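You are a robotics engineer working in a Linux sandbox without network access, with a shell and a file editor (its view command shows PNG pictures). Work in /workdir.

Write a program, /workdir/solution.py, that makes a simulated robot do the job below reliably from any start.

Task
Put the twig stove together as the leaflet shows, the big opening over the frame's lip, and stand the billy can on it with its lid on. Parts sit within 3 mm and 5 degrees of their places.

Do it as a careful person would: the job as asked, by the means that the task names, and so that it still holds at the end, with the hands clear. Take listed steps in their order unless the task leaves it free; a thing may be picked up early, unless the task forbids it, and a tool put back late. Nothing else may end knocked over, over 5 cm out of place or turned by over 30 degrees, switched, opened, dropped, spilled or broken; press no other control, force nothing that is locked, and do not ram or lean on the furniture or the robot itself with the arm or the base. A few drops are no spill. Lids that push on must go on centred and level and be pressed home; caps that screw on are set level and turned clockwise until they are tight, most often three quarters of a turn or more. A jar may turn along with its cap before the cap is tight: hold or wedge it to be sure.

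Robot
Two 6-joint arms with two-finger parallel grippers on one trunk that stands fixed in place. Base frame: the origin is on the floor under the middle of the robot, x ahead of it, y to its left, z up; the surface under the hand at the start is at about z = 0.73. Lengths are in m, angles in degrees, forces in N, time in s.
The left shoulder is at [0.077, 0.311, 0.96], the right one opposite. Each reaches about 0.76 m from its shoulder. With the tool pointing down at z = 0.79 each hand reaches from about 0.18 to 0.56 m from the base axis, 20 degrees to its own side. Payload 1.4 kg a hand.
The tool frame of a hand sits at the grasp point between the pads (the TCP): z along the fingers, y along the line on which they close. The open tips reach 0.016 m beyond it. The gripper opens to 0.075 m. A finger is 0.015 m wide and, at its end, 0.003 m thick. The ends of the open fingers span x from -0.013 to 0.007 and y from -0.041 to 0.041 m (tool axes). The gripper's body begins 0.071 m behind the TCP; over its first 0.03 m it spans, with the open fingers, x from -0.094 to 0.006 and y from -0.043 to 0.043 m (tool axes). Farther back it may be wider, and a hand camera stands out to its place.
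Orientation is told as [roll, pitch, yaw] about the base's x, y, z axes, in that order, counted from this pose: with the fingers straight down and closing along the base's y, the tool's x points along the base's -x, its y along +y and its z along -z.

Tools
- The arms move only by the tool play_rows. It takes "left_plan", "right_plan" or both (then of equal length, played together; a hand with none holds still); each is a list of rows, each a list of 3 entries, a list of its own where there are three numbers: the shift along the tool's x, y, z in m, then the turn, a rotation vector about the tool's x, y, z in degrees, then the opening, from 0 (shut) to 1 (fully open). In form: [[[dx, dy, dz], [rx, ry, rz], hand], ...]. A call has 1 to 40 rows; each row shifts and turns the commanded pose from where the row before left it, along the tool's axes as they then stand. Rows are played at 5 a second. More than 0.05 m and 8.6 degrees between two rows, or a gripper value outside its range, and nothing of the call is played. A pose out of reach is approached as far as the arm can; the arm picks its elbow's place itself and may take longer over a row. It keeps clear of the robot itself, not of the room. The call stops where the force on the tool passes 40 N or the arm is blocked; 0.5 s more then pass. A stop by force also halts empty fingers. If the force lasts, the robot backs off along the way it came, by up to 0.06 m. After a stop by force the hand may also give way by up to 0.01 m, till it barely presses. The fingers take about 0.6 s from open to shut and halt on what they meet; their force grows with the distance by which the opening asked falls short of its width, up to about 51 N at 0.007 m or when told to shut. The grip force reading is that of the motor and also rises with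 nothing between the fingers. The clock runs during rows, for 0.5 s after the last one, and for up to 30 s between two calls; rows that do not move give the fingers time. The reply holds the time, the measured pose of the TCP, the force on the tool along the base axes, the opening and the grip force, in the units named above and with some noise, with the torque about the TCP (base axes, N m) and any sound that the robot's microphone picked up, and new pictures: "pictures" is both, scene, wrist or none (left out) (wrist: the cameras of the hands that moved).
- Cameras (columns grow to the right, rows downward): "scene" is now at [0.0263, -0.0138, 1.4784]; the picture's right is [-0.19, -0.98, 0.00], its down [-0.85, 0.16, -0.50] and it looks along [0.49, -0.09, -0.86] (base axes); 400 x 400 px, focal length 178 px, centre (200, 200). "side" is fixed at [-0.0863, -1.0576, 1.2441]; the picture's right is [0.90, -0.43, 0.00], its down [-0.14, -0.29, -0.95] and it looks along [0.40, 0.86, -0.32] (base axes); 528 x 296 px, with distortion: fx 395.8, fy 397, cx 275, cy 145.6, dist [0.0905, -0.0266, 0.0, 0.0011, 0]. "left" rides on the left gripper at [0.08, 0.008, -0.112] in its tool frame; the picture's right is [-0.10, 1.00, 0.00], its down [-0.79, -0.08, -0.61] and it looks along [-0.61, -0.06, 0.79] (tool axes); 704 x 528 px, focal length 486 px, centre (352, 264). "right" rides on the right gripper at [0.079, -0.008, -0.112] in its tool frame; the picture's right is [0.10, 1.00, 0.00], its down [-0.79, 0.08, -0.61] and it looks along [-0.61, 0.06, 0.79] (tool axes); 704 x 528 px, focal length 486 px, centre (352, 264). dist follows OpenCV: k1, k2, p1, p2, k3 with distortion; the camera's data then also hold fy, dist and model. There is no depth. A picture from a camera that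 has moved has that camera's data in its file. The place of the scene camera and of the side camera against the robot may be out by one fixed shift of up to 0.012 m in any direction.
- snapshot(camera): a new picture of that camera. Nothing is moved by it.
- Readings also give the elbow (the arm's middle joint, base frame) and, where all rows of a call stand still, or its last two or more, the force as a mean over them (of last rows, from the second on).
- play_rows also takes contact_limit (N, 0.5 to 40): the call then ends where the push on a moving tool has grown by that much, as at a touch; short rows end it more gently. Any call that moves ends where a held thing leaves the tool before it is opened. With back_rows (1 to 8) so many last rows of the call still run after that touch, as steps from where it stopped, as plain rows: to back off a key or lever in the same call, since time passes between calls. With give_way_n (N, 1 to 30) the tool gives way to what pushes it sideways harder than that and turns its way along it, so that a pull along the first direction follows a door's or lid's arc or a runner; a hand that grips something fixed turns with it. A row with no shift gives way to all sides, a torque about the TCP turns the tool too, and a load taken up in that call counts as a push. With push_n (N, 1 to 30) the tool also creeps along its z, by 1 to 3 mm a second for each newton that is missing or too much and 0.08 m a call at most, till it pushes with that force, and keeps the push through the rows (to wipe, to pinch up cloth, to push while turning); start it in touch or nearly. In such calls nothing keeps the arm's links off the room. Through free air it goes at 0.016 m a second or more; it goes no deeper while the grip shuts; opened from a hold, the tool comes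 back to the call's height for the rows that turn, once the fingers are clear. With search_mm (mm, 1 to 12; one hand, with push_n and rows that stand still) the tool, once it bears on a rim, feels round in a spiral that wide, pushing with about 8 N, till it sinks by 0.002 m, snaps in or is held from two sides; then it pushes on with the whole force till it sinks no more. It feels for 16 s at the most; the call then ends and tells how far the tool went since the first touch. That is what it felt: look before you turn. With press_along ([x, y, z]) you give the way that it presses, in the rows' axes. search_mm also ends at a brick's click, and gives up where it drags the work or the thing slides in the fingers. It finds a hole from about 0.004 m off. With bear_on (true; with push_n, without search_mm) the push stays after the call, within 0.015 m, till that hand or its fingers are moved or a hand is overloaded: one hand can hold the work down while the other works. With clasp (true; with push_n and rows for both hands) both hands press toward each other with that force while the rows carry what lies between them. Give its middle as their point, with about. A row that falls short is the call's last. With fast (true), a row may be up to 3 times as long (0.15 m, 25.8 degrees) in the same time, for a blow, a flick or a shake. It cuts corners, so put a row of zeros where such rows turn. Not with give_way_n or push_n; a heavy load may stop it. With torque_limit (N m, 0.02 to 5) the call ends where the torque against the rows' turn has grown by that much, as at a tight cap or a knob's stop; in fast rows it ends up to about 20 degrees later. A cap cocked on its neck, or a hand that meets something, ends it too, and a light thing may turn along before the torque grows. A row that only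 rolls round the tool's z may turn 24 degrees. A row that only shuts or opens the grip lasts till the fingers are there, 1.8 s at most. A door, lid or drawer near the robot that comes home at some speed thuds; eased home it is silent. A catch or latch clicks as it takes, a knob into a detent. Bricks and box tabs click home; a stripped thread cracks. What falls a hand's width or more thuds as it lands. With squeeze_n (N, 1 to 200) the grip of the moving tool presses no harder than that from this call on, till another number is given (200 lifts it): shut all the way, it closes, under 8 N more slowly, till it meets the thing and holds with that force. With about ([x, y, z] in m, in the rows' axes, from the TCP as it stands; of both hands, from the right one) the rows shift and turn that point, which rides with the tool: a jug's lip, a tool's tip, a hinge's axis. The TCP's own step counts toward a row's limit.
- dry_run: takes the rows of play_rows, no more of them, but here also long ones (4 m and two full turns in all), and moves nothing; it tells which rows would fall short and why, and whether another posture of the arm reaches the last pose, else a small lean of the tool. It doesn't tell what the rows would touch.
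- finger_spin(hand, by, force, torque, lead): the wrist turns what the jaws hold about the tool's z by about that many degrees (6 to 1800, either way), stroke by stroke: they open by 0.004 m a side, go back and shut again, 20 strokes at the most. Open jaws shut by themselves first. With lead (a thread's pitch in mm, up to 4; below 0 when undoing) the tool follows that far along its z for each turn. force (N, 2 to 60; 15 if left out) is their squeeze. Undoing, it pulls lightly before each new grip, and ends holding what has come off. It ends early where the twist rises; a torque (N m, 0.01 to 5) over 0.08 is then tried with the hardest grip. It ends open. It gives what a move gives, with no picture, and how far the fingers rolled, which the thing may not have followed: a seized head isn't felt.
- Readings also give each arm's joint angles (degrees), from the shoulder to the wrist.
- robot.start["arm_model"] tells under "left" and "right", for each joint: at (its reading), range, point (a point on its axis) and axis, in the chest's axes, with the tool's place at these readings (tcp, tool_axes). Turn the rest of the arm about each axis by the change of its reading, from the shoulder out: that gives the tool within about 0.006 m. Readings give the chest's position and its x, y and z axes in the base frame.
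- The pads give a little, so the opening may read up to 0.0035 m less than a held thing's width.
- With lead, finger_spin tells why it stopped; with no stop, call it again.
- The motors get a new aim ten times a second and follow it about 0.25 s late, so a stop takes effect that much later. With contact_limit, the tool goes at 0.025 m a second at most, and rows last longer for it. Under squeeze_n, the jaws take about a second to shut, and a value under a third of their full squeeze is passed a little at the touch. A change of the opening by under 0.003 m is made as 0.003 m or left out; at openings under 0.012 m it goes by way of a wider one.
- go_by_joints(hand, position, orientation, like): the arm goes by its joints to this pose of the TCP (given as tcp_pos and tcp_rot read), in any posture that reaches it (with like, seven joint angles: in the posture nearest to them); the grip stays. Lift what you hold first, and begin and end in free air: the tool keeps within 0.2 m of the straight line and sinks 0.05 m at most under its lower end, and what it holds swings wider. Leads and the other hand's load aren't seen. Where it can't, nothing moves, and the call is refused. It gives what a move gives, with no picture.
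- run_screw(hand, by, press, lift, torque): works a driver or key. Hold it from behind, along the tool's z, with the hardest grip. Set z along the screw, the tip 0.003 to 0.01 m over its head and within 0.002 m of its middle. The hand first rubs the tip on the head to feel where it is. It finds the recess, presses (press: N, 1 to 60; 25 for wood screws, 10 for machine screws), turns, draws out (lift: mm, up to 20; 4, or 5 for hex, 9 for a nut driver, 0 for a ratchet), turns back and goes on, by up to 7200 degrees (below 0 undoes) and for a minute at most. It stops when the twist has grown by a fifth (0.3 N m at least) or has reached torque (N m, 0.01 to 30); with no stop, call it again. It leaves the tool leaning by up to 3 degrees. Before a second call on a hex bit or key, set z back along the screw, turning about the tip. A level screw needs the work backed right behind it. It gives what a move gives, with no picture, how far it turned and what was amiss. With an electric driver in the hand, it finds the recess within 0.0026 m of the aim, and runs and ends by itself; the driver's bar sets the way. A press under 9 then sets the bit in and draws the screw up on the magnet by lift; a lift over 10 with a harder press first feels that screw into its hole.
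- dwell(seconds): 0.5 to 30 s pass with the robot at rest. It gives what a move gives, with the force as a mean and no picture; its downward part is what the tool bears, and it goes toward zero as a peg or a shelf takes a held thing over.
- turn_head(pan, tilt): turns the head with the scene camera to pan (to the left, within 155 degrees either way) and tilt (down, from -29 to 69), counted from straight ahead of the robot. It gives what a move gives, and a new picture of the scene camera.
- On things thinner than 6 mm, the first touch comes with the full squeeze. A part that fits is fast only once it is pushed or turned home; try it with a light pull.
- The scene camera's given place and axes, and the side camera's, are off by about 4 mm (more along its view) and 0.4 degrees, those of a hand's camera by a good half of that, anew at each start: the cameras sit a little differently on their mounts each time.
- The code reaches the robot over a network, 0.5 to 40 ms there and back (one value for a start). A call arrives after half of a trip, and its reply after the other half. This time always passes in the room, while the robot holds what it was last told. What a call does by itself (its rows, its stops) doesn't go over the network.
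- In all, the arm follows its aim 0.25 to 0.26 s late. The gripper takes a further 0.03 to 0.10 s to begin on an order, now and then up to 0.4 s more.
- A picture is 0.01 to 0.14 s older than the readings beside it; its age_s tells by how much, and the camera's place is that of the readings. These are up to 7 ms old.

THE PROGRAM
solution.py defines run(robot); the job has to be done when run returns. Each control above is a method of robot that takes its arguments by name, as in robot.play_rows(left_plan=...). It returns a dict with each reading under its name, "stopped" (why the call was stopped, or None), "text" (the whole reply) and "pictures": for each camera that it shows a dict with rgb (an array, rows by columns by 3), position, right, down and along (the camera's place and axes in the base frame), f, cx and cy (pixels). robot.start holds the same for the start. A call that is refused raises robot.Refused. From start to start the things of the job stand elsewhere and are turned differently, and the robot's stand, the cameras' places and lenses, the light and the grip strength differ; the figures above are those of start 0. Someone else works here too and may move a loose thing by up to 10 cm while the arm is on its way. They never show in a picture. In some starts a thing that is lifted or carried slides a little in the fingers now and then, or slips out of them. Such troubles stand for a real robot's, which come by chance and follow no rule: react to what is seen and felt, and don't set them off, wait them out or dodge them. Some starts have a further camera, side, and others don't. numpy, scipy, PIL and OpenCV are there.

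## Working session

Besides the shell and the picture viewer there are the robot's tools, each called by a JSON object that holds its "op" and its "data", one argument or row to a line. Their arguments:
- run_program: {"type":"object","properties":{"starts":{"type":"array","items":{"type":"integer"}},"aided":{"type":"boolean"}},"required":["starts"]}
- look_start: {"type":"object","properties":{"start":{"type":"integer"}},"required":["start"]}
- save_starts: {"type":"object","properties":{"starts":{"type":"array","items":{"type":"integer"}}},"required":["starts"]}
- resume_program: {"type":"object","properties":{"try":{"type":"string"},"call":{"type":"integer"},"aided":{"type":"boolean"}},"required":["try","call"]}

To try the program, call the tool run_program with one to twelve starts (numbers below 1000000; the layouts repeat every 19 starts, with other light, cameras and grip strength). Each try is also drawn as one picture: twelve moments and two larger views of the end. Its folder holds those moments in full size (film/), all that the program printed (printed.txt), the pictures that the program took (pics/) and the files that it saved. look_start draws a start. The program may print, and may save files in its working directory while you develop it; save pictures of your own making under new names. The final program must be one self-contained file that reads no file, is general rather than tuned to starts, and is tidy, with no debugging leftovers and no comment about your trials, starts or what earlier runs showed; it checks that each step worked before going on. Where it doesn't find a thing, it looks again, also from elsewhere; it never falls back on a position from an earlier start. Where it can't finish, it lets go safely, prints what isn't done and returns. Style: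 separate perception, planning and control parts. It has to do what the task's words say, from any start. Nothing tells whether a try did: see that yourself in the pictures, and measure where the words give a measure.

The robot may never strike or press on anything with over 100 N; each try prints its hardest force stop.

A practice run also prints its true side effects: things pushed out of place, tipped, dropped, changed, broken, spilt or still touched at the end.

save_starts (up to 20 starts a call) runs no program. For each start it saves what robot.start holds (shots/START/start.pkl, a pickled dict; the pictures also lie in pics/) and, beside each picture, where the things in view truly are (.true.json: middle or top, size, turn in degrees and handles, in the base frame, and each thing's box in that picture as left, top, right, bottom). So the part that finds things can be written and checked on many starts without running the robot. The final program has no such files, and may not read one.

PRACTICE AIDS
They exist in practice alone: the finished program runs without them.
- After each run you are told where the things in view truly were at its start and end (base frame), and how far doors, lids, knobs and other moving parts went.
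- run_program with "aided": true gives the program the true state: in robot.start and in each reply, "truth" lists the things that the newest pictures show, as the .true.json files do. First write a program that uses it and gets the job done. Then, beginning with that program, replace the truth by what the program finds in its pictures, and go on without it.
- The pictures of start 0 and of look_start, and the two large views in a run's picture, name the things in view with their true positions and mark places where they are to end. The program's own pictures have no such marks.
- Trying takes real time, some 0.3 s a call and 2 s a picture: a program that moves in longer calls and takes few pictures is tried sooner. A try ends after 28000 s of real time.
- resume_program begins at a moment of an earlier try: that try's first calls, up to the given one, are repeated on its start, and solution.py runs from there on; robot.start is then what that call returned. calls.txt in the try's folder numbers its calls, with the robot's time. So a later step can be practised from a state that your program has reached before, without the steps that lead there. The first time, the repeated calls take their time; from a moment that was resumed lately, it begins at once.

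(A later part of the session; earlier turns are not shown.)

```bash
cd /workdir; grep -n "" runs/011_start8/printed.txt | cut -c1-190 | sed -n 1,150p
```

```text
1:   5  find frame
2:  13   #1 r search frame:0.81n888 d35.3,86.3
3:  14   #1 r mark_turn frame:0.83n88 -0.46748364176114915
4:  21   #2 r mark_turn frame:0.59n93 0.5483983288043818
5:  21   #2 r frame:0.80n907 d9.4,1.7 | frame:0.59n93 0.5483983288043818 | frame:0.80n907 d0.2,0.6
6:  21  find lid
7:  26   #3 r search lid:0.88n167 d8.5,0.3
8:  26   #3 r lid:0.88n167 d8.5,0.3 | lid:0.90n167 d0.4,0.1
9:  26  find billy can
10:  31   #4 r search can:0.86n343 d11.3,80.4
11:  31   #4 r mark_turn can:0.72n41 0.07060065149977897
12:  36   #5 r mark_turn can:0.74n37 0.024867802413240474
13:  37   #5 r can:0.89n310 d2.3,0.5 | can:0.74n37 0.024867802413240474 | can:0.88n310 d0.3,0.0 | frame:0.82n250 d2.4,0.2 | lid:0.98n49 d2.4,0.5
14:  37  find plate holder
15:  48   #6 l search holder:0.94n550 d17.5,97.9
16:  49   #6 l holder:0.94n550 d17.5,97.9 | holder*:0.95n551 d0.2,0.2 | frame:0.83n251 d20.0,2.1 | holder:1.00n141 d0.2,0.1 | plate:0.93n94 d0.5,0.2 | plate:0.96n124 d0.3,0.2 | plate:0.93n95
17:  49  find bar rest
18:  56   #7 l search rest:0.96n351 d2.5,75.5
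19:  56   #7 l rest:0.96n351 d2.5,75.5 | rest*:0.95n356 d0.2,0.2 | frame:0.89n426 d3.9,0.4 | can:0.82n25 d12.4,1.0 | holder*:0.74n31 d0.2,0.0 | rest:0.98n126 d0.2,0.1 | bar:0.95n112 d0.9,2.0
20:  56  find grate
21:  62   #8 r search grate:0.80n904 d13.1,159.6
22:  62   #8 r grate:0.80n904 d13.1,159.6 | grate:0.79n904 d0.3,0.1 | frame:0.80n268 d9.9,0.4 | can:0.85n298 d2.8,0.2 | rest*:0.91n118 d0.2,0.1
23:  63  pick left grate tilt10
24:  63   grasp left grate tilt10
25:  71    #9 l grate:0.95n699 d14.0,0.9 | lid:0.78n33 d6.1,0.5 | can:0.88n47 d3.5,0.4
26:  73    settle 2 moves -> 0.6
27:  74    #10 l grate:0.96n749 d0.6,0.1 | lid:0.87n53 d1.3,0.1 | can:0.87n68 d1.9,0.3
28:  78    settle 3 moves -> 1.2
29:  84   #11 l grate:0.96n690 d2.2,0.4 | lid:0.69n96 d2.8,0.2 | can:0.91n35 d0.8,0.1
30:  84  place left grate  at[ 0.  0. 12.]
31: 112   align left grate frame at[ 0.  0. 12.] 100.0 1.5
32: 131    settle 5 moves -> 4.1
33: 132    #12 l frame:0.87n137 d3.6,0.6 | grate:0.95n690 d0.1,0.1 | holder*:0.91n83 d0.3,0.1
34: 135    #13 r frame:0.90n551 d5.1,0.3 | grate:0.90n547 d0.4,0.1 | holder*:0.85n494 d0.2,0.0
35: 142    settle 5 moves -> 1.6
36: 144    #14 l frame:0.91n148 d0.3,0.1 | grate:0.95n690 d0.0,0.0 | holder*:0.77n69 d0.2,0.0
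37: 147    #15 r frame:0.89n547 d0.1,0.1 | grate:0.90n564 d0.1,0.0 | holder*:0.86n495 d0.1,0.0
38: 153    settle 5 moves -> 2.4
39: 155    #16 l frame:0.95n142 d0.9,0.1 | grate:0.96n690 d0.0,0.0 | holder*:0.97n72 d0.1,0.0
40: 158    #17 r frame:0.91n555 d0.2,0.0 | grate:0.88n559 d0.2,0.0 | holder*:0.85n497 d0.1,0.0
41: 164    settle 4 moves -> 0.9
42: 165    #18 l frame:0.95n155 d1.6,0.2 | grate:0.95n690 d0.0,0.0 | holder*:0.82n68 d0.0,0.0
43: 168    #19 r frame:0.90n546 d0.1,0.0 | grate:0.90n566 d0.0,0.1 | holder*:0.83n496 d0.1,0.0
44: 168    = err [  1.2  -1.  101.6] [-0.2 -0.3 -0.2]
45: 168   align left grate frame at[ 0.  0. 12.] 92.0 0.7
46: 175    settle 5 moves -> 1.2
47: 177    #20 l frame:0.95n132 d0.7,0.1 | grate:0.95n690 d0.0,0.0 | holder*:0.80n65 d0.0,0.0
48: 179    #21 r frame:0.91n505 d0.4,0.0 | grate:0.93n596 d0.2,0.0 | holder*:0.86n491 d0.1,0.0
49: 187    settle 5 moves -> 3.7
50: 189    #22 l frame:0.89n120 d0.4,0.0 | grate:0.94n690 d0.0,0.0 | holder*:0.83n72 d0.0,0.0
51: 191    #23 r frame:0.90n507 d0.2,0.0 | grate:0.93n590 d0.2,0.1 | holder*:0.87n494 d0.0,0.0
52: 200    settle 5 moves -> 4.2
53: 201    #24 l frame:0.90n133 d1.1,0.1 | grate:0.95n690 d0.0,0.0 | holder*:0.84n74 d0.1,0.0
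54: 203    #25 r frame:0.90n500 d0.0,0.0 | grate:0.94n590 d0.3,0.0 | holder*:0.87n492 d0.0,0.0
55: 211    settle 5 moves -> 6.2
56: 213    #26 l frame:0.94n142 d0.6,0.1 | grate:0.96n690 d0.1,0.0 | holder*:0.87n54 d0.1,0.0
57: 215    #27 r frame:0.89n528 d0.1,0.0 | grate:0.91n600 d0.0,0.0 | holder*:0.86n501 d0.0,0.0
58: 215    = err [ 2.2  5.7 97.1] [ 1.2 -0.4 -0.1]
59: 215   lower left grate frame at[ 0.  0. 12.] 74.0
60: 219    #28 l frame:0.90n183 d1.5,0.2 | grate:0.95n687 d0.1,0.1 | holder*:0.85n59 d0.0,0.0
61: 222    #29 r frame:0.89n456 d0.2,0.0 | grate:0.93n638 d0.3,0.1 | holder*:0.87n484 d0.0,0.0
62: 222    = err [-1.4 -2.1 71.3] [-0.4  0.2  0. ]
63: 222   lower left grate frame at[ 0.  0. 12.] 5.0
64: 228    #30 l frame:0.78n466 d1.4,0.1 | grate:0.94n678 d0.1,0.1
65: 231    #31 r frame:0.89n421 d0.4,0.1 | grate:0.86n573 d0.7,0.1 | holder*:0.85n468 d0.0,0.0
66: 231    = err [-1.  -2.1  4.9] [-0.2  0.  -0. ]
67: 234   settle 2 moves -> 1.9
68: 234   lower left grate frame at[ 0.  0. 12.] -3.0
69: 237    #32 l frame:0.75n467 d1.4,0.1 | grate:0.95n680 d0.2,0.3
70: 240    #33 r frame:0.90n400 d0.6,0.1 | grate:0.87n574 d0.6,0.1 | holder*:0.85n451 d0.0,0.0
71: 240    = err [-0.5 -0.3  0.5] [ 0.  0. -0.]
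72: 244   #34 l frame*:0.90n1035 d0.6,0.1 | frame:0.82n332 d0.4,0.0 | grate:0.95n709 d0.4,0.2
73: 247   #35 r frame*:0.84n1033 d0.1,0.0 | holder*:0.87n503 d0.0,0.0 | frame:0.84n451 d0.3,0.0 | grate:0.88n585 d0.5,0.1
74: 247   = err [-0.6 -0.2  0.4] [ 0.1  0.1 -0. ]
75: 247  pick left vent plate tilt50
76: 247   grasp left vent plate tilt50
77: 255    settle 5 moves -> 1.3
78: 257    #36 l holder*:0.82n289 d3.7,0.6 | plate:0.85n75 d1.2,0.5
79: 258    settle 1 moves -> 1.1
80: 259    #37 l holder*:0.83n295 d0.7,0.1 | plate:0.72n82 d1.4,1.9
81: 263    settle 3 moves -> 3.6
82:Trying again: the fingers did not get round the vent plate.
83: 265  pick left vent plate tilt50
84: 265   grasp left vent plate tilt50
85: 267    settle 1 moves -> 0.9
86: 268    #38 l holder*:0.82n293 d1.1,0.2 | plate:0.71n106 d4.6,2.9
87: 272    settle 5 moves -> 2.5
88: 274    #39 l holder*:0.74n277 d0.5,0.1 | plate:0.69n99 d2.5,2.4
89: 276    settle 3 moves -> 1.3
90: 277    #40 l holder*:0.66n243 d0.9,0.1 | plate:0.74n100 d3.1,1.8
91: 280    settle 3 moves -> 1.2
92: 281    #41 l holder*:0.64n237 d0.2,0.0 | plate:0.66n76 d2.2,1.3
93: 285    settle 3 moves -> 1.0
94: 293   #42 l plate:0.66n52 d15.4,3.7 | holder*:0.56/0.72n173 d11.1,6.6
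95: 293  place left vent plate  at[ 0. 52. 12.]
96: 319   align left vent plate frame at[ 0. 52. 12.] 100.0 1.5
97: 322    settle 2 moves -> 0.8
98: 324    #43 l frame*:0.97n19 d3.7,0.3 | plate:0.96n54 d1.2,0.4 | lid:0.79n168 d1.6,0.1 | can:0.77n339 d1.6,0.2
99: 327    #44 r frame*:0.83n1303 d4.0,0.3 | plate:0.39/0.62n151 False | holder*:0.91n105 d4.9,0.3 | frame:0.86n740 d2.2,0.6
100: 335    settle 5 moves -> 1.7
101: 337    #45 l frame*:0.97n37 d2.1,0.2 | plate:0.97n52 d0.4,0.2 | lid:0.84n169 d0.8,0.1 | can:0.79n339 d0.5,0.1 | frame:0.97n38 d1.7,0.2
102: 341    #46 r frame*:0.83n1304 d0.3,0.0 | plate:0.35/0.60n152 False | holder*:0.93n106 d0.9,0.1 | frame:0.87n743 d0.4,0.1
103: 351    settle 5 moves -> 4.2
104: 353    #47 l frame*:1.00n39 d0.9,0.1 | plate:0.93n52 d0.4,0.1 | lid:0.86n169 d0.4,0.1 | can:0.77n339 d0.9,0.2 | frame:1.00n39 d0.6,0.0
105: 355    #48 r frame*:0.82n1297 d0.1,0.0 | plate:0.33/0.61n154 False | holder*:0.93n106 d0.4,0.0 | frame:0.85n736 d0.2,0.0
106: 366    settle 5 moves -> 2.0
107: 367    #49 l frame*:0.97n30 d0.5,0.1 | plate:0.90n54 d0.2,0.2 | lid:0.82n169 d0.7,0.1 | can:0.73n339 d0.7,0.2 | frame:0.97n30 d0.4,0.0
108: 370    #50 r frame*:0.82n1303 d0.2,0.0 | plate:0.36/0.39n153 False | holder*:0.95n106 d0.3,0.0 | frame:0.86n743 d0.2,0.0
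109: 370    = err [-0.6  2.  98.9] [-0.  -0.2 -0.3]
110: 370   align left vent plate frame at[ 0. 52. 12.] 92.0 0.7
111: 379    settle 5 moves -> 1.7
112: 381    #51 l frame*:0.98n41 d1.5,0.2 | plate:0.98n52 d0.3,0.1 | lid:0.84n169 d1.5,0.1 | can:0.83n340 d0.5,0.1 | frame:0.98n41 d1.2,0.2
113: 383    #52 r frame*:0.84n1296 d0.1,0.0 | plate:0.33/0.35n151 False | holder*:0.94n107 d0.3,0.0 | frame:0.87n738 d0.1,0.0
114: 393    settle 5 moves -> 3.3
115: 395    #53 l frame*:0.98n43 d0.7,0.1 | plate:0.96n52 d0.2,0.2 | lid:0.78n169 d0.5,0.0 | can:0.83n339 d0.5,0.1 | frame:0.98n43 d0.4,0.1
116: 398    #54 r frame*:0.83n1300 d0.3,0.0 | plate:0.38/0.36n153 False | holder*:0.92n108 d0.2,0.0 | frame:0.88n744 d0.2,0.0
117: 408    settle 5 moves -> 2.4
118: 409    #55 l frame*:0.98n45 d0.2,0.0 | plate:0.95n52 d0.2,0.2 | lid:0.86n169 d0.1,0.0 | can:0.74n339 d0.6,0.2 | frame:0.98n45 d0.2,0.0
119: 412    #56 r frame*:0.83n1294 d0.1,0.0 | plate:0.36/0.37n152 False | holder*:0.92n108 d0.2,0.0 | frame:0.87n738 d0.1,0.0
120: 423    settle 5 moves -> 3.5
121: 424    #57 l frame*:0.94n50 d1.1,0.2 | plate:0.95n53 d0.5,0.4 | lid:0.83n169 d1.1,0.1 | can:0.80n339 d0.8,0.2 | frame:0.94n51 d0.4,0.1
122: 426    #58 r frame*:0.83n1297 d0.1,0.0 | plate:0.34/0.39n152 False | holder*:0.93n108 d0.2,0.0 | frame:0.87n741 d0.1,0.0
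123: 426    = err [-0.5 -1.4 90.3] [ 0.  -0.   0.3]
124: 426   lower left vent plate frame at[ 0. 52. 12.] 74.0
125: 432    #59 l frame*:1.00n50 d0.4,0.0 | plate:0.98n53 d0.2,0.3 | lid:0.88n169 d1.5,0.1 | can:0.80n339 d0.3,0.1 | frame:1.00n50 d0.6,0.0
126: 435    #60 r frame*:0.83n1298 d0.2,0.0 | plate:0.40/0.41n150 False | holder*:0.92n108 d0.2,0.0 | frame:0.86n740 d0.2,0.1
127: 435    = err [-6.8 -4.3 87.6] [-1.3  2.  -0.5]
128: 435   align left vent plate frame at[ 0. 52. 12.] 92.0 0.7
129: 447    settle 5 moves -> 2.6
130: 449    #61 l frame*:0.87n51 d0.3,0.0 | plate:0.96n53 d0.5,0.5 | lid:0.83n169 d1.4,0.2 | can:0.81n339 d0.6,0.1 | frame:0.91n53 d0.2,0.0
131: 451    #62 r frame*:0.83n1299 d0.1,0.0 | plate:0.37/0.39n151 False | holder*:0.91n108 d0.2,0.0 | frame:0.86n739 d0.1,0.0
132: 461    settle 5 moves -> 3.7
133: 462    #63 l plate:0.98n53 d0.2,0.2 | lid:0.87n169 d1.4,0.1 | can:0.80n329 d0.2,0.1
134: 465    #64 r frame*:0.83n1305 d0.1,0.0 | plate:0.33/0.36n153 False | holder*:0.92n108 d0.1,0.0 | frame:0.88n744 d0.1,0.0
135: 475    settle 5 moves -> 2.1
136: 476    #65 l frame*:0.91n40 d0.2,0.0 | plate:0.97n53 d0.0,0.0 | lid:0.87n169 d0.3,0.0 | can:0.79n339 d0.3,0.0 | frame:0.89n39 d0.8,0.2
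137: 479    #66 r frame*:0.83n1305 d0.1,0.0 | plate:0.33/0.37n154 False | holder*:0.92n107 d0.2,0.0 | frame:0.88n742 d0.0,0.0
138: 490    settle 5 moves -> 2.2
139: 491    #67 l frame*:1.00n47 d1.1,0.2 | plate:0.99n53 d0.2,0.3 | lid:0.85n169 d0.5,0.0 | can:0.81n339 d0.4,0.1 | frame:1.00n47 d0.2,0.0
140: 494    #68 r frame*:0.82n1304 d0.1,0.0 | plate:0.38/0.43n154 False | holder*:0.93n106 d0.2,0.0 | frame:0.86n738 d0.1,0.0
141: 494    = err [-0.6 -0.1 88.5] [0.1 0.  0.1]
142: 494   lower left vent plate frame at[ 0. 52. 12.] 74.0
143: 498    #69 l frame*:0.97n52 d1.3,0.2 | plate:1.00n48 d0.2,0.1 | lid:0.91n169 d1.2,0.1 | can:0.79n339 d0.2,0.0 | frame:0.97n52 d3.0,0.1
144: 502    #70 r frame*:0.83n1307 d1.0,0.1 | plate:0.40/0.38n155 False | holder*:0.94n108 d0.5,0.1 | frame:0.87n740 d1.6,0.1
145: 502    = err [-2.4 -3.6 87.6] [-1.6  1.2 -0.2]
146: 502   align left vent plate frame at[ 0. 52. 12.] 92.0 0.7
147: 512    settle 5 moves -> 3.9
148: 513    #71 l frame*:0.93n40 d1.8,0.2 | plate:0.97n53 d0.2,0.1 | lid:0.86n169 d0.3,0.0 | can:0.82n339 d0.6,0.0 | frame:0.97n39 d1.0,0.1
149: 515    #72 r frame*:0.83n1303 d0.0,0.0 | plate:0.38/0.41n154 False | holder*:0.92n107 d0.4,0.0 | frame:0.87n738 d0.2,0.0
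150: 525    settle 5 moves -> 4.6
```

View /workdir/runs/011_start8/film.png

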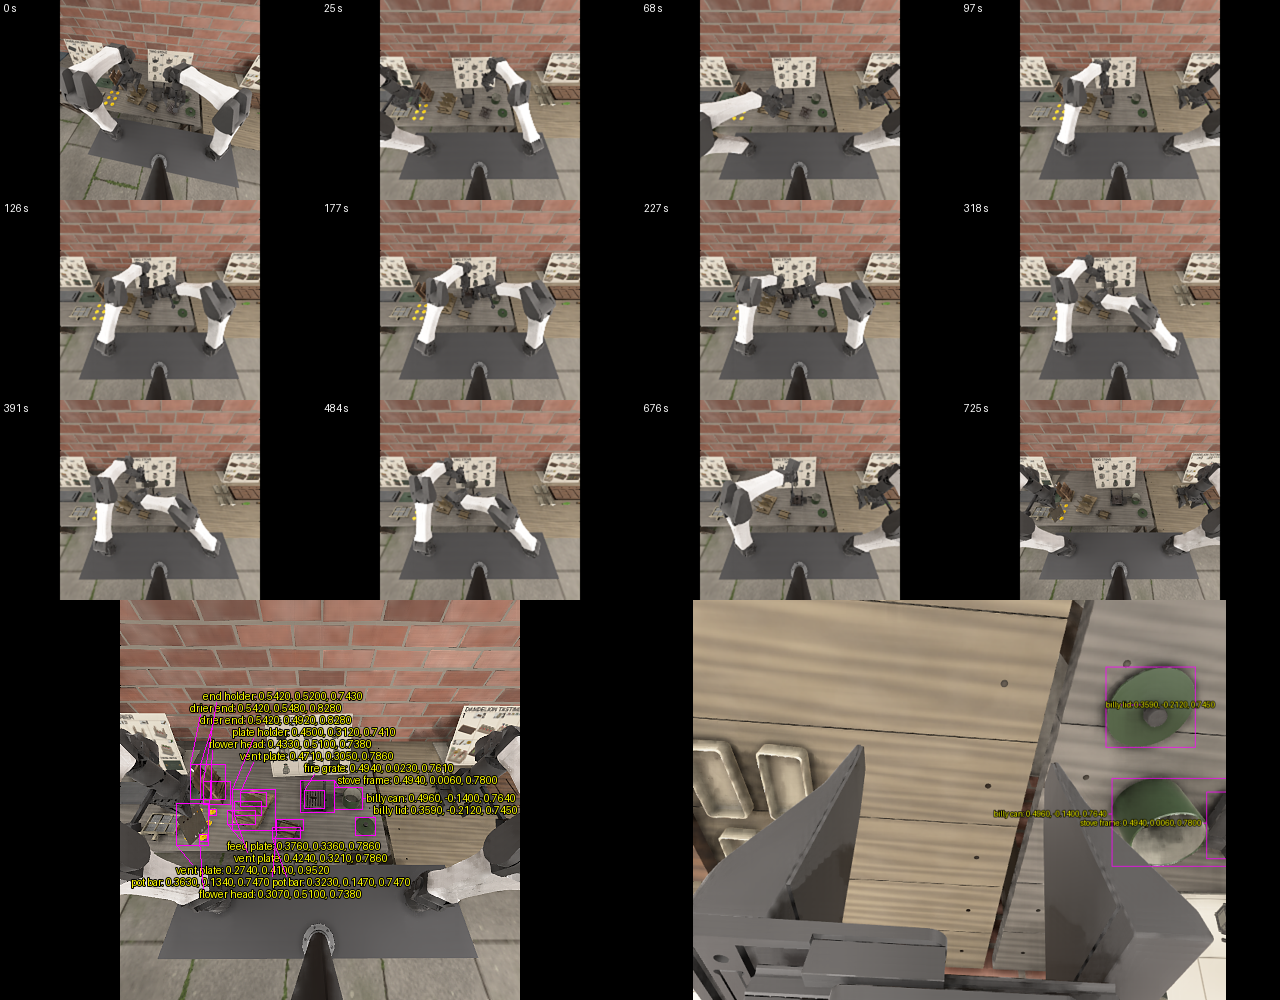

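```bash
cd /workdir; wc -l src/*; cat build.sh; cat src/01_*.py src/02_*.py src/03_*.py
```

```text
  112 src/01_geometry.py
  113 src/02_kinematics.py
  190 src/03_shapes.py
  179 src/04_vision.py
   59 src/05_survey.py
  271 src/06_world.py
  423 src/07_plan.py
   97 src/08_control.py
  366 src/09_job.py
 1810 total
#!/bin/sh
cd /workdir; cat src/0*.py > solution.py; [ "$1" = final ] || cat dev/hook.py >> solution.py; python3 -c "import ast;ast.parse(open('solution.py').read())"
"""Put the twig stove together and stand the billy can on it, lid on.

Perception  fits edge models of the parts to the hand cameras' pictures and keeps one Kalman filter
            over the places of all things and over the errors of both arms.
Planning    picks the building site, the grips, the views and collision-free paths.
Control     plays paths on the soft arms and trims them by their readings.
The job     takes the leaflet's steps in order and checks each one.

Poses are 4x4 matrices in metres. A small motion is a 6-vector: shift, then rotation vector.
"""
import copy
import functools
import itertools
from collections import namedtuple

import cv2
import numpy as np
from scipy.sparse.csgraph import dijkstra
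from scipy.spatial import ConvexHull
from scipy.spatial.distance import cdist
from scipy.spatial.transform import Rotation

MM = 0.001
DEG = np.pi / 180
BENCH_Z = 0.73
LEFT, RIGHT = 'left', 'right'


class Failure(Exception):
    """A step that did not work."""


# ======================================================================================================
# Geometry
# ======================================================================================================

def pose(rotation, position):
    result = np.eye(4)
    result[:3, :3], result[:3, 3] = rotation, position
    return result


def shift(x=0.0, y=0.0, z=0.0):
    return pose(np.eye(3), (x, y, z))


def turn(axis, degrees):
    return twist(np.eye(6)[3 + 'xyz'.index(axis)] * degrees * DEG)


def twist(motion):
    """The pose of a small motion, or the poses of many."""
    motion = np.asarray(motion, float)
    result = np.zeros(motion.shape[:-1] + (4, 4))
    result[..., :3, :3] = Rotation.from_rotvec(motion[..., 3:]).as_matrix()
    result[..., :3, 3], result[..., 3, 3] = motion[..., :3], 1
    return result


def motion_between(a, b):
    """The motion, in a's axes, that takes pose a to pose b."""
    step = inverse(a) @ b
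    return np.r_[step[:3, 3], Rotation.from_matrix(step[:3, :3]).as_rotvec()]


def inverse(a):
    return pose(a[:3, :3].T, -a[:3, :3].T @ a[:3, 3])


def apply(a, points):
    return points @ np.swapaxes(a[..., :3, :3], -1, -2) + (a[..., None, :3, 3] if a.ndim > 2 else a[:3, 3])


def adjoint(a):
    """Carries a small motion from a's axes to those that a is given in."""
    result = np.zeros((6, 6))
    result[:3, :3] = result[3:, 3:] = a[:3, :3]
    result[:3, 3:] = np.cross(a[:3, 3], a[:3, :3].T).T
    return result


def line(a, b, count):
    """Poses from a (left out) straight to b."""
    return a @ twist(np.linspace(0, 1, count + 1)[1:, None] * motion_between(a, b))


def gap(a, b):
    """How far apart two poses are, a turn counted by what it does 6 cm from the middle."""
    motion = motion_between(a, b)
    return np.hypot(np.linalg.norm(motion[:3]), 0.06 * np.linalg.norm(motion[3:]))


def raised(a, height):
    return shift(z=height) @ a


def on_bench(x, y, yaw):
    return shift(x, y, BENCH_Z) @ turn('z', yaw)


def yaw_of(a):
    return np.arctan2(a[1, 0], a[0, 0]) / DEG


def tilt_of(a):
    return np.arccos(np.clip(a[2, 2], -1, 1)) / DEG


def spread(millimetres, degrees):
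    """Covariance of a small motion from its standard deviations (one or three of each)."""
    return np.diag(np.r_[np.ones(3) * millimetres * MM, np.ones(3) * degrees * DEG] ** 2)


# ======================================================================================================
# The arms' kinematics and shape
# ======================================================================================================

TOOL_DOWN = np.diag([-1.0, 1.0, -1.0, 1.0])
SHOULDER = {LEFT: np.array([0.06, 0.3, 0.96]), RIGHT: np.array([0.06, -0.3, 0.96])}
SHOULDER_LINK, UPPER_ARM, WRIST_LINK = 0.02, 0.264, 0.074
FOREARM, FOREARM_BEND = np.hypot(0.245, 0.06), np.arctan2(0.06, 0.245)
WRIST_TO_TCP = np.array([0.044, 0.0, 0.1663])
JOINT_LOW = np.array([-100, -40, 21, -88, -86, -118]) * DEG
JOINT_HIGH = np.array([100, 118, 165, 88, 86, 118]) * DEG
FULL_OPENING = 0.075

Chain = namedtuple('Chain', 'tool points axes')


def _rotations(axis, angles):
    i, j = (axis + 1) % 3, (axis + 2) % 3
    result = np.zeros(np.shape(angles) + (3, 3))
    result[..., axis, axis] = 1
    result[..., i, i] = result[..., j, j] = np.cos(angles)
    result[..., j, i], result[..., i, j] = np.sin(angles), -np.sin(angles)
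    return result


def _turned(x, y, angle):
    cos, sin = np.cos(angle), np.sin(angle)
    return cos * x - sin * y, sin * x + cos * y


def _span(elbow):
    return np.sqrt(UPPER_ARM ** 2 + FOREARM ** 2 + 2 * UPPER_ARM * FOREARM * np.cos(elbow - FOREARM_BEND))


def forward(side, joints):
    """Tool pose, joint points and joint axes for one or many sets of six joint angles."""
    swing, shoulder, elbow, pitch, bend, roll = np.moveaxis(joints, -1, 0)
    base = _rotations(2, swing)
    upper = base @ _rotations(1, shoulder)
    fore = base @ _rotations(1, shoulder + elbow - FOREARM_BEND)
    link = base @ _rotations(1, shoulder + elbow + pitch - np.pi)
    wrist = link @ _rotations(0, bend)
    points = [SHOULDER[side] + 0 * base[..., 0]]
    for step in (SHOULDER_LINK * base[..., 0], UPPER_ARM * upper[..., 2], FOREARM * fore[..., 2],
                 -WRIST_LINK * link[..., 2], 0):
        points.append(points[-1] + step)
    tool = np.zeros(np.shape(swing) + (4, 4))
    tool[..., :3, :3] = wrist @ _rotations(2, roll) @ TOOL_DOWN[:3, :3]
    tool[..., :3, 3], tool[..., 3, 3] = points[-1] + tool[..., :3, :3] @ WRIST_TO_TCP, 1
    axes = [base[..., 2], base[..., 1], base[..., 1], base[..., 1], link[..., 0], wrist[..., 2]]
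    return Chain(tool, np.stack(points, -2), np.stack(axes, -2))


def backward(side, tool, offset=0.0):
    """Joint angles for one or many tool poses, and their slack (below 0: out of reach).

    The slack is the least of the degrees left to the limits of joints that read offset too low, and of
    the stretch left in the arm, counted in steps of 1.5 mm.
    """
    wrist = tool[..., :3, 3] - tool[..., :3, :3] @ WRIST_TO_TCP - SHOULDER[side]
    swing = np.arctan2(wrist[..., 1], wrist[..., 0])
    (xx, xy), (zx, zy) = (_turned(tool[..., 0, k], tool[..., 1, k], -swing) for k in (0, 2))
    bend, lean = np.arcsin(np.clip(zy, -1, 1)), np.arctan2(-zx, -tool[..., 2, 2])
    xz, xx = _turned(tool[..., 2, 0], xx, -lean)
    roll = np.arctan2(-_turned(xy, xz, -bend)[0], -xx)
    out = np.hypot(wrist[..., 0], wrist[..., 1]) - SHOULDER_LINK + WRIST_LINK * np.sin(lean)
    up = wrist[..., 2] + WRIST_LINK * np.cos(lean)
    span = np.hypot(out, up)
    fold = np.arccos(np.clip((span ** 2 - UPPER_ARM ** 2 - FOREARM ** 2) / (2 * UPPER_ARM * FOREARM), -1, 1))
    shoulder = np.arctan2(out, up) - np.arctan2(FOREARM * np.sin(fold), UPPER_ARM + FOREARM * np.cos(fold))
    elbow = fold + FOREARM_BEND
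    joints = np.stack([swing, shoulder, elbow, lean - shoulder - elbow + np.pi, bend, roll], -1)
    read = joints - offset
    slack = np.minimum(read - JOINT_LOW, JOINT_HIGH - read).min(-1) / DEG
    stretch = _span(JOINT_LOW[2]) - _span(read[..., 2]) - np.maximum(span - UPPER_ARM - FOREARM, 0)
    return joints, np.minimum(slack, stretch / (1.5 * MM))


def jacobian(side, joints):
    """The tool's small motion, in base axes about the base's origin, for each joint's turn."""
    chain = forward(side, joints)
    return np.hstack([np.cross(chain.points, chain.axes), chain.axes]).T


def gravity_levers(side, joints):
    """The lever with which the arm's own weight turns each joint."""
    chain = forward(side, joints)
    hand = apply(chain.tool, np.array([[-0.04, 0.0, -0.12]]))
    forearm = chain.points[..., 2:4, :].mean(-2, keepdims=True)
    middles = hand + np.array([0, 0.4, 0.4, 0, 0, 0])[:, None] * (forearm - hand)
    return (np.cross(middles - chain.points, (0, 0, -1)) * chain.axes).sum(-1)


FINGER_BALLS = np.array([(0, 2, 12, 4), (-1, 3, 3, 6), (-3, 4, -8, 8), (-4, 5, -20, 10), (-3, 7, -35, 11),
                         (-20, 6, -33, 10), (-4, 9, -53, 13), (-28, 9, -51, 13), (-54, 8, -56, 12),
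                         (-80, 8, -62, 12)]) * MM
HAND_BALLS = np.array([(x, y, -77, 19) for x in (-8, -44, -80) for y in (-30, 0, 30)]
                      + [(-44, 0, z, 35) for z in (-105, -135, -166, -190)]
                      + [(88, 0, -123, 31), (50, 0, -123, 14), (10, 0, -123, 14)]) * MM


def arm_balls(side, joints, opening, load=()):
    """Centres and radii of balls that stand for an arm in one or many postures; load is in tool axes."""
    chain = forward(side, joints)
    finger = FINGER_BALLS + (0, opening * FULL_OPENING / 2, 0, 0)
    hand = np.vstack([finger, finger * (1, -1, 1, 1), HAND_BALLS, np.reshape(load, (-1, 4))])
    elbow, wrist, centre = (chain.points[..., k, :] for k in (2, 3, 4))
    links = [elbow + (wrist - elbow) * t for t in (0, 0.25, 0.5, 0.75, 1)]
    links.append(centre + 0.056 * chain.axes[..., 4, :])
    centres = np.concatenate([apply(chain.tool, hand[:, :3]), np.stack(links, -2)], -2)
    return centres, np.r_[hand[:, 3], 0.06, 0.05, 0.045, 0.045, 0.042, 0.04]


# ======================================================================================================
# The kit: shapes (in mm here, in m once built) and the places that the leaflet shows
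# ======================================================================================================

Mark = namedtuple('Mark', 'shape turns rest')


class Shape:
    """A thing's edges for the cameras, and its bulk for sight lines and clearance."""

    def __init__(self, symmetry=1):
        self.symmetry, self.mark = symmetry, None
        self.points, self.directions = np.zeros((0, 3)), np.zeros((0, 3))
        self.boxes, self.rounds = np.zeros((0, 3, 2)), []

    def edges(self, corners, closed=False):
        corners = np.array(list(corners) + list(corners[:1]) * closed, float) * MM
        for a, b in zip(corners, corners[1:]):
            length = np.linalg.norm(b - a)
            count = max(1, round(length / (3 * MM)))
            self.points = np.vstack([self.points, a + (b - a) * (np.arange(count)[:, None] + 0.5) / count])
            self.directions = np.vstack([self.directions, np.tile((b - a) / length, (count, 1))])

    def circle(self, centre, radius, axes=(0, 1)):
        angles = np.linspace(0, 2 * np.pi, max(12, round(2 * radius)), endpoint=False)[:, None]
        u, v = np.eye(3)[list(axes)]
        outward, along = np.cos(angles) * u + np.sin(angles) * v, np.cos(angles) * v - np.sin(angles) * u
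        self.points = np.vstack([self.points, (centre + radius * outward) * MM])
        self.directions = np.vstack([self.directions, along])

    def bulk(self, x, y, z):
        self.boxes = np.vstack([self.boxes, np.sort([[x, y, z]]) * MM])

    def box(self, x, y, z):
        self.bulk(x, y, z)
        plan = [(x[0], y[0]), (x[1], y[0]), (x[1], y[1]), (x[0], y[1])]
        for height in z:
            self.edges([(*corner, height) for corner in plan], closed=True)
        for corner in plan:
            self.edges([(*corner, height) for height in z])

    def cylinder(self, radius, z, hollow=False):
        self.rounds.append((radius * MM, z[0] * MM, z[1] * MM, hollow))
        for height in z:
            self.circle((0, 0, height), radius)

    def marked_box(self, x, y, z, turns):
        """Adds the one box that tells which of so many turns an otherwise regular thing has."""
        self.mark = Mark(Shape(), turns, copy.copy(self))
        self.mark.shape.box(x, y, z)
        self.box(x, y, z)

    def outline(self, eye):
        """Edge points and their directions, with the flanks of round parts as seen from eye."""
        points, directions = [self.points], [self.directions]
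        for radius, low, high, _ in self.rounds:
            heights = np.arange(low + 3 * MM, high - 2 * MM, 2 * MM)[:, None]
            half = np.arccos(radius / max(np.hypot(*eye[:2]), radius))
            for angle in np.arctan2(eye[1], eye[0]) + np.array([-half, half]):
                points.append(radius * np.array([np.cos(angle), np.sin(angle), 0]) + heights * (0, 0, 1))
                directions.append(0 * heights + (0, 0, 1))
        return np.vstack(points), np.vstack(directions)

    def hides(self, eye, points):
        """Which points the shape hides from eye."""
        rays = eye - points
        rays[abs(rays) < 1e-9] = 1e-9
        inside = 0.1 * MM
        low = (self.boxes[:, :, 0] + inside - points[:, None]) / rays[:, None]
        high = (self.boxes[:, :, 1] - inside - points[:, None]) / rays[:, None]
        enter, leave = np.minimum(low, high).max(2), np.maximum(low, high).min(2)
        hidden = ((enter < leave) & (leave > 0) & (enter < 1)).any(1)
        for radius, bottom, top, hollow in self.rounds:
            square = (rays[:, :2] ** 2).sum(1)
            middle = -(rays[:, :2] * points[:, :2]).sum(1) / square
            reach = middle ** 2 - ((points[:, :2] ** 2).sum(1) - (radius - inside) ** 2) / square
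            walls = middle + np.sqrt(np.maximum(reach, 0)) * [[-1], [1]]
            ends = np.sort(([[bottom + inside], [top - inside]] - points[:, 2]) / rays[:, 2], 0)
            if hollow:
                met = ((walls > np.maximum(ends[0], 0)) & (walls < np.minimum(ends[1], 1))).any(0)
            else:
                met = np.maximum(np.maximum(walls[0], ends[0]), 0) < np.minimum(np.minimum(walls[1], ends[1]), 1)
            hidden |= met & (reach > 0)
        return hidden

    def distance(self, points):
        """Distance of points from the bulk, below 0 inside it."""
        beyond = [np.maximum(box[:, 0] - points, points - box[:, 1]) for box in self.boxes]
        for radius, bottom, top, hollow in self.rounds:
            outside = np.hypot(points[..., 0], points[..., 1]) - radius
            beyond.append(np.stack([np.maximum(outside, -outside - 3 * MM) if hollow else outside,
                                    np.maximum(bottom - points[..., 2], points[..., 2] - top)], -1))
        return np.min([np.linalg.norm(np.maximum(b, 0), axis=-1) + np.minimum(b.max(-1), 0) for b in beyond], 0)

    def skeleton(self):
        """Edge points that lie about 16 mm apart."""
        cells = np.round(self.points / (16 * MM))
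        outer_first = np.argsort(-np.linalg.norm(self.points - self.points.mean(0), axis=1))
        return self.points[outer_first[np.unique(cells[outer_first], axis=0, return_index=True)[1]]]


def frame_shape():
    shape = Shape()
    shape.box((-62, 62), (-62, 62), (8, 12))
    for a, b in itertools.product((-1, 1), repeat=2):
        shape.bulk((45 * a, 59 * a), (45 * b, 59 * b), (12, 99))
        for x, y in ((59, 59), (59, 45), (45, 59), (45, 45), (45, 50.6), (45, 53.4), (50.6, 45), (53.4, 45)):
            shape.edges([(a * x, b * y, 14), (a * x, b * y, 96)])
        for z in (12, 100):
            shape.edges([(45 * a, 59 * b, z), (59 * a, 59 * b, z), (59 * a, 45 * b, z)])
    shape.marked_box((-39, 39), (-98, -95), (8, 19.5), turns=4)
    shape.bulk((-39, 39), (-98, -62), (8, 10))
    for x, z in itertools.product((-39, 39), (8, 10)):
        shape.edges([(x, -95, z), (x, -62, z)])
    return shape


def grate_shape():
    shape = Shape(symmetry=2)
    for y in range(-39, 40, 13):
        shape.box((-49, 49), (y - 4, y + 4), (15, 17.5))
    for x in (-41.5, 41.5):
        shape.box((x - 1.5, x + 1.5), (-49, 49), (0, 15))
    shape.box((-3.1, 3.1), (-13, 13), (17.5, 37.6))
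    return shape


def plate_shape(feed):
    shape = Shape(symmetry=2)
    notch = ((-4, 100), (-1.7, 97.5), (-1.7, 92), (1.7, 92), (1.7, 97.5), (4, 100))
    top = [] if feed else [(middle + x, z) for middle in (-24, 24) for x, z in notch]
    for y in (-1, 1):
        shape.edges([(x, y, z) for x, z in [(-49.5, 0), (-49.5, 100), *top, (49.5, 100), (49.5, 0)]], closed=True)
    if feed:
        for z in (30, 74):
            shape.edges([(-25, 0, z), (25, 0, z)])
        for x in (-30, 30):
            shape.edges([(x, 0, 35), (x, 0, 69)])
    for x, z in itertools.product(range(-32, 33, 16), (10,) if feed else (10, 78)):
        shape.circle((x, 0, z), 3.7, axes=(0, 2))
    shape.bulk((-49.5, 49.5), (-1, 1), (0, 100))
    return shape


def bar_shape():
    shape = Shape(symmetry=2)
    half = [(55, 0), (58, -6), (64, -6), (64, 24)]
    for y in (-1, 1):
        shape.edges([(x, y, z) for x, z in half + [(-x, z) for x, z in half[::-1]]], closed=True)
    shape.bulk((-64, 64), (-1, 1), (0, 24))
    return shape


def can_shape():
    shape = Shape()
    shape.cylinder(44, (2, 68), hollow=True)
    for z in (3, 68):
        shape.circle((0, 0, z), 41.1)
    shape.marked_box((44, 84.8), (-6.5, 6.5), (46.5, 55.8), turns=24)
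    return shape


def lid_shape():
    shape = Shape(symmetry=0)
    shape.cylinder(45, (5, 8))
    shape.cylinder(9.9, (16.4, 30))
    return shape


def block_shape(width, depth, height, symmetry):
    shape = Shape(symmetry)
    shape.box((-width / 2, width / 2), (-depth / 2, depth / 2), (0, height))
    return shape


FRAME, GRATE, BAR, CAN, LID = frame_shape(), grate_shape(), bar_shape(), can_shape(), lid_shape()
FEED_PLATE, VENT_PLATE = plate_shape(feed=True), plate_shape(feed=False)
RACK, REST = block_shape(124.8, 189.4, 22, symmetry=1), block_shape(80, 70, 15.6, symmetry=2)

RACK_SLOTS = [shift(0, y * MM, 6 * MM) @ turn('x', 2.4) for y in (-75, -25, 25, 75)]
REST_SLOTS = [shift(0, y * MM, 7.6 * MM) for y in (-21, 21)]

GRATE_SEAT = shift(z=12 * MM)
FEED_SEAT, *VENT_SEATS = (turn('z', angle) @ shift(0, -52 * MM, 12 * MM) for angle in (0, 90, 180, 270))
BAR_SEATS = [shift(0, y * MM, 104 * MM) for y in (-24, 24)]
CAN_SEAT = shift(z=128 * MM)
LID_SEAT = shift(z=63 * MM)
```

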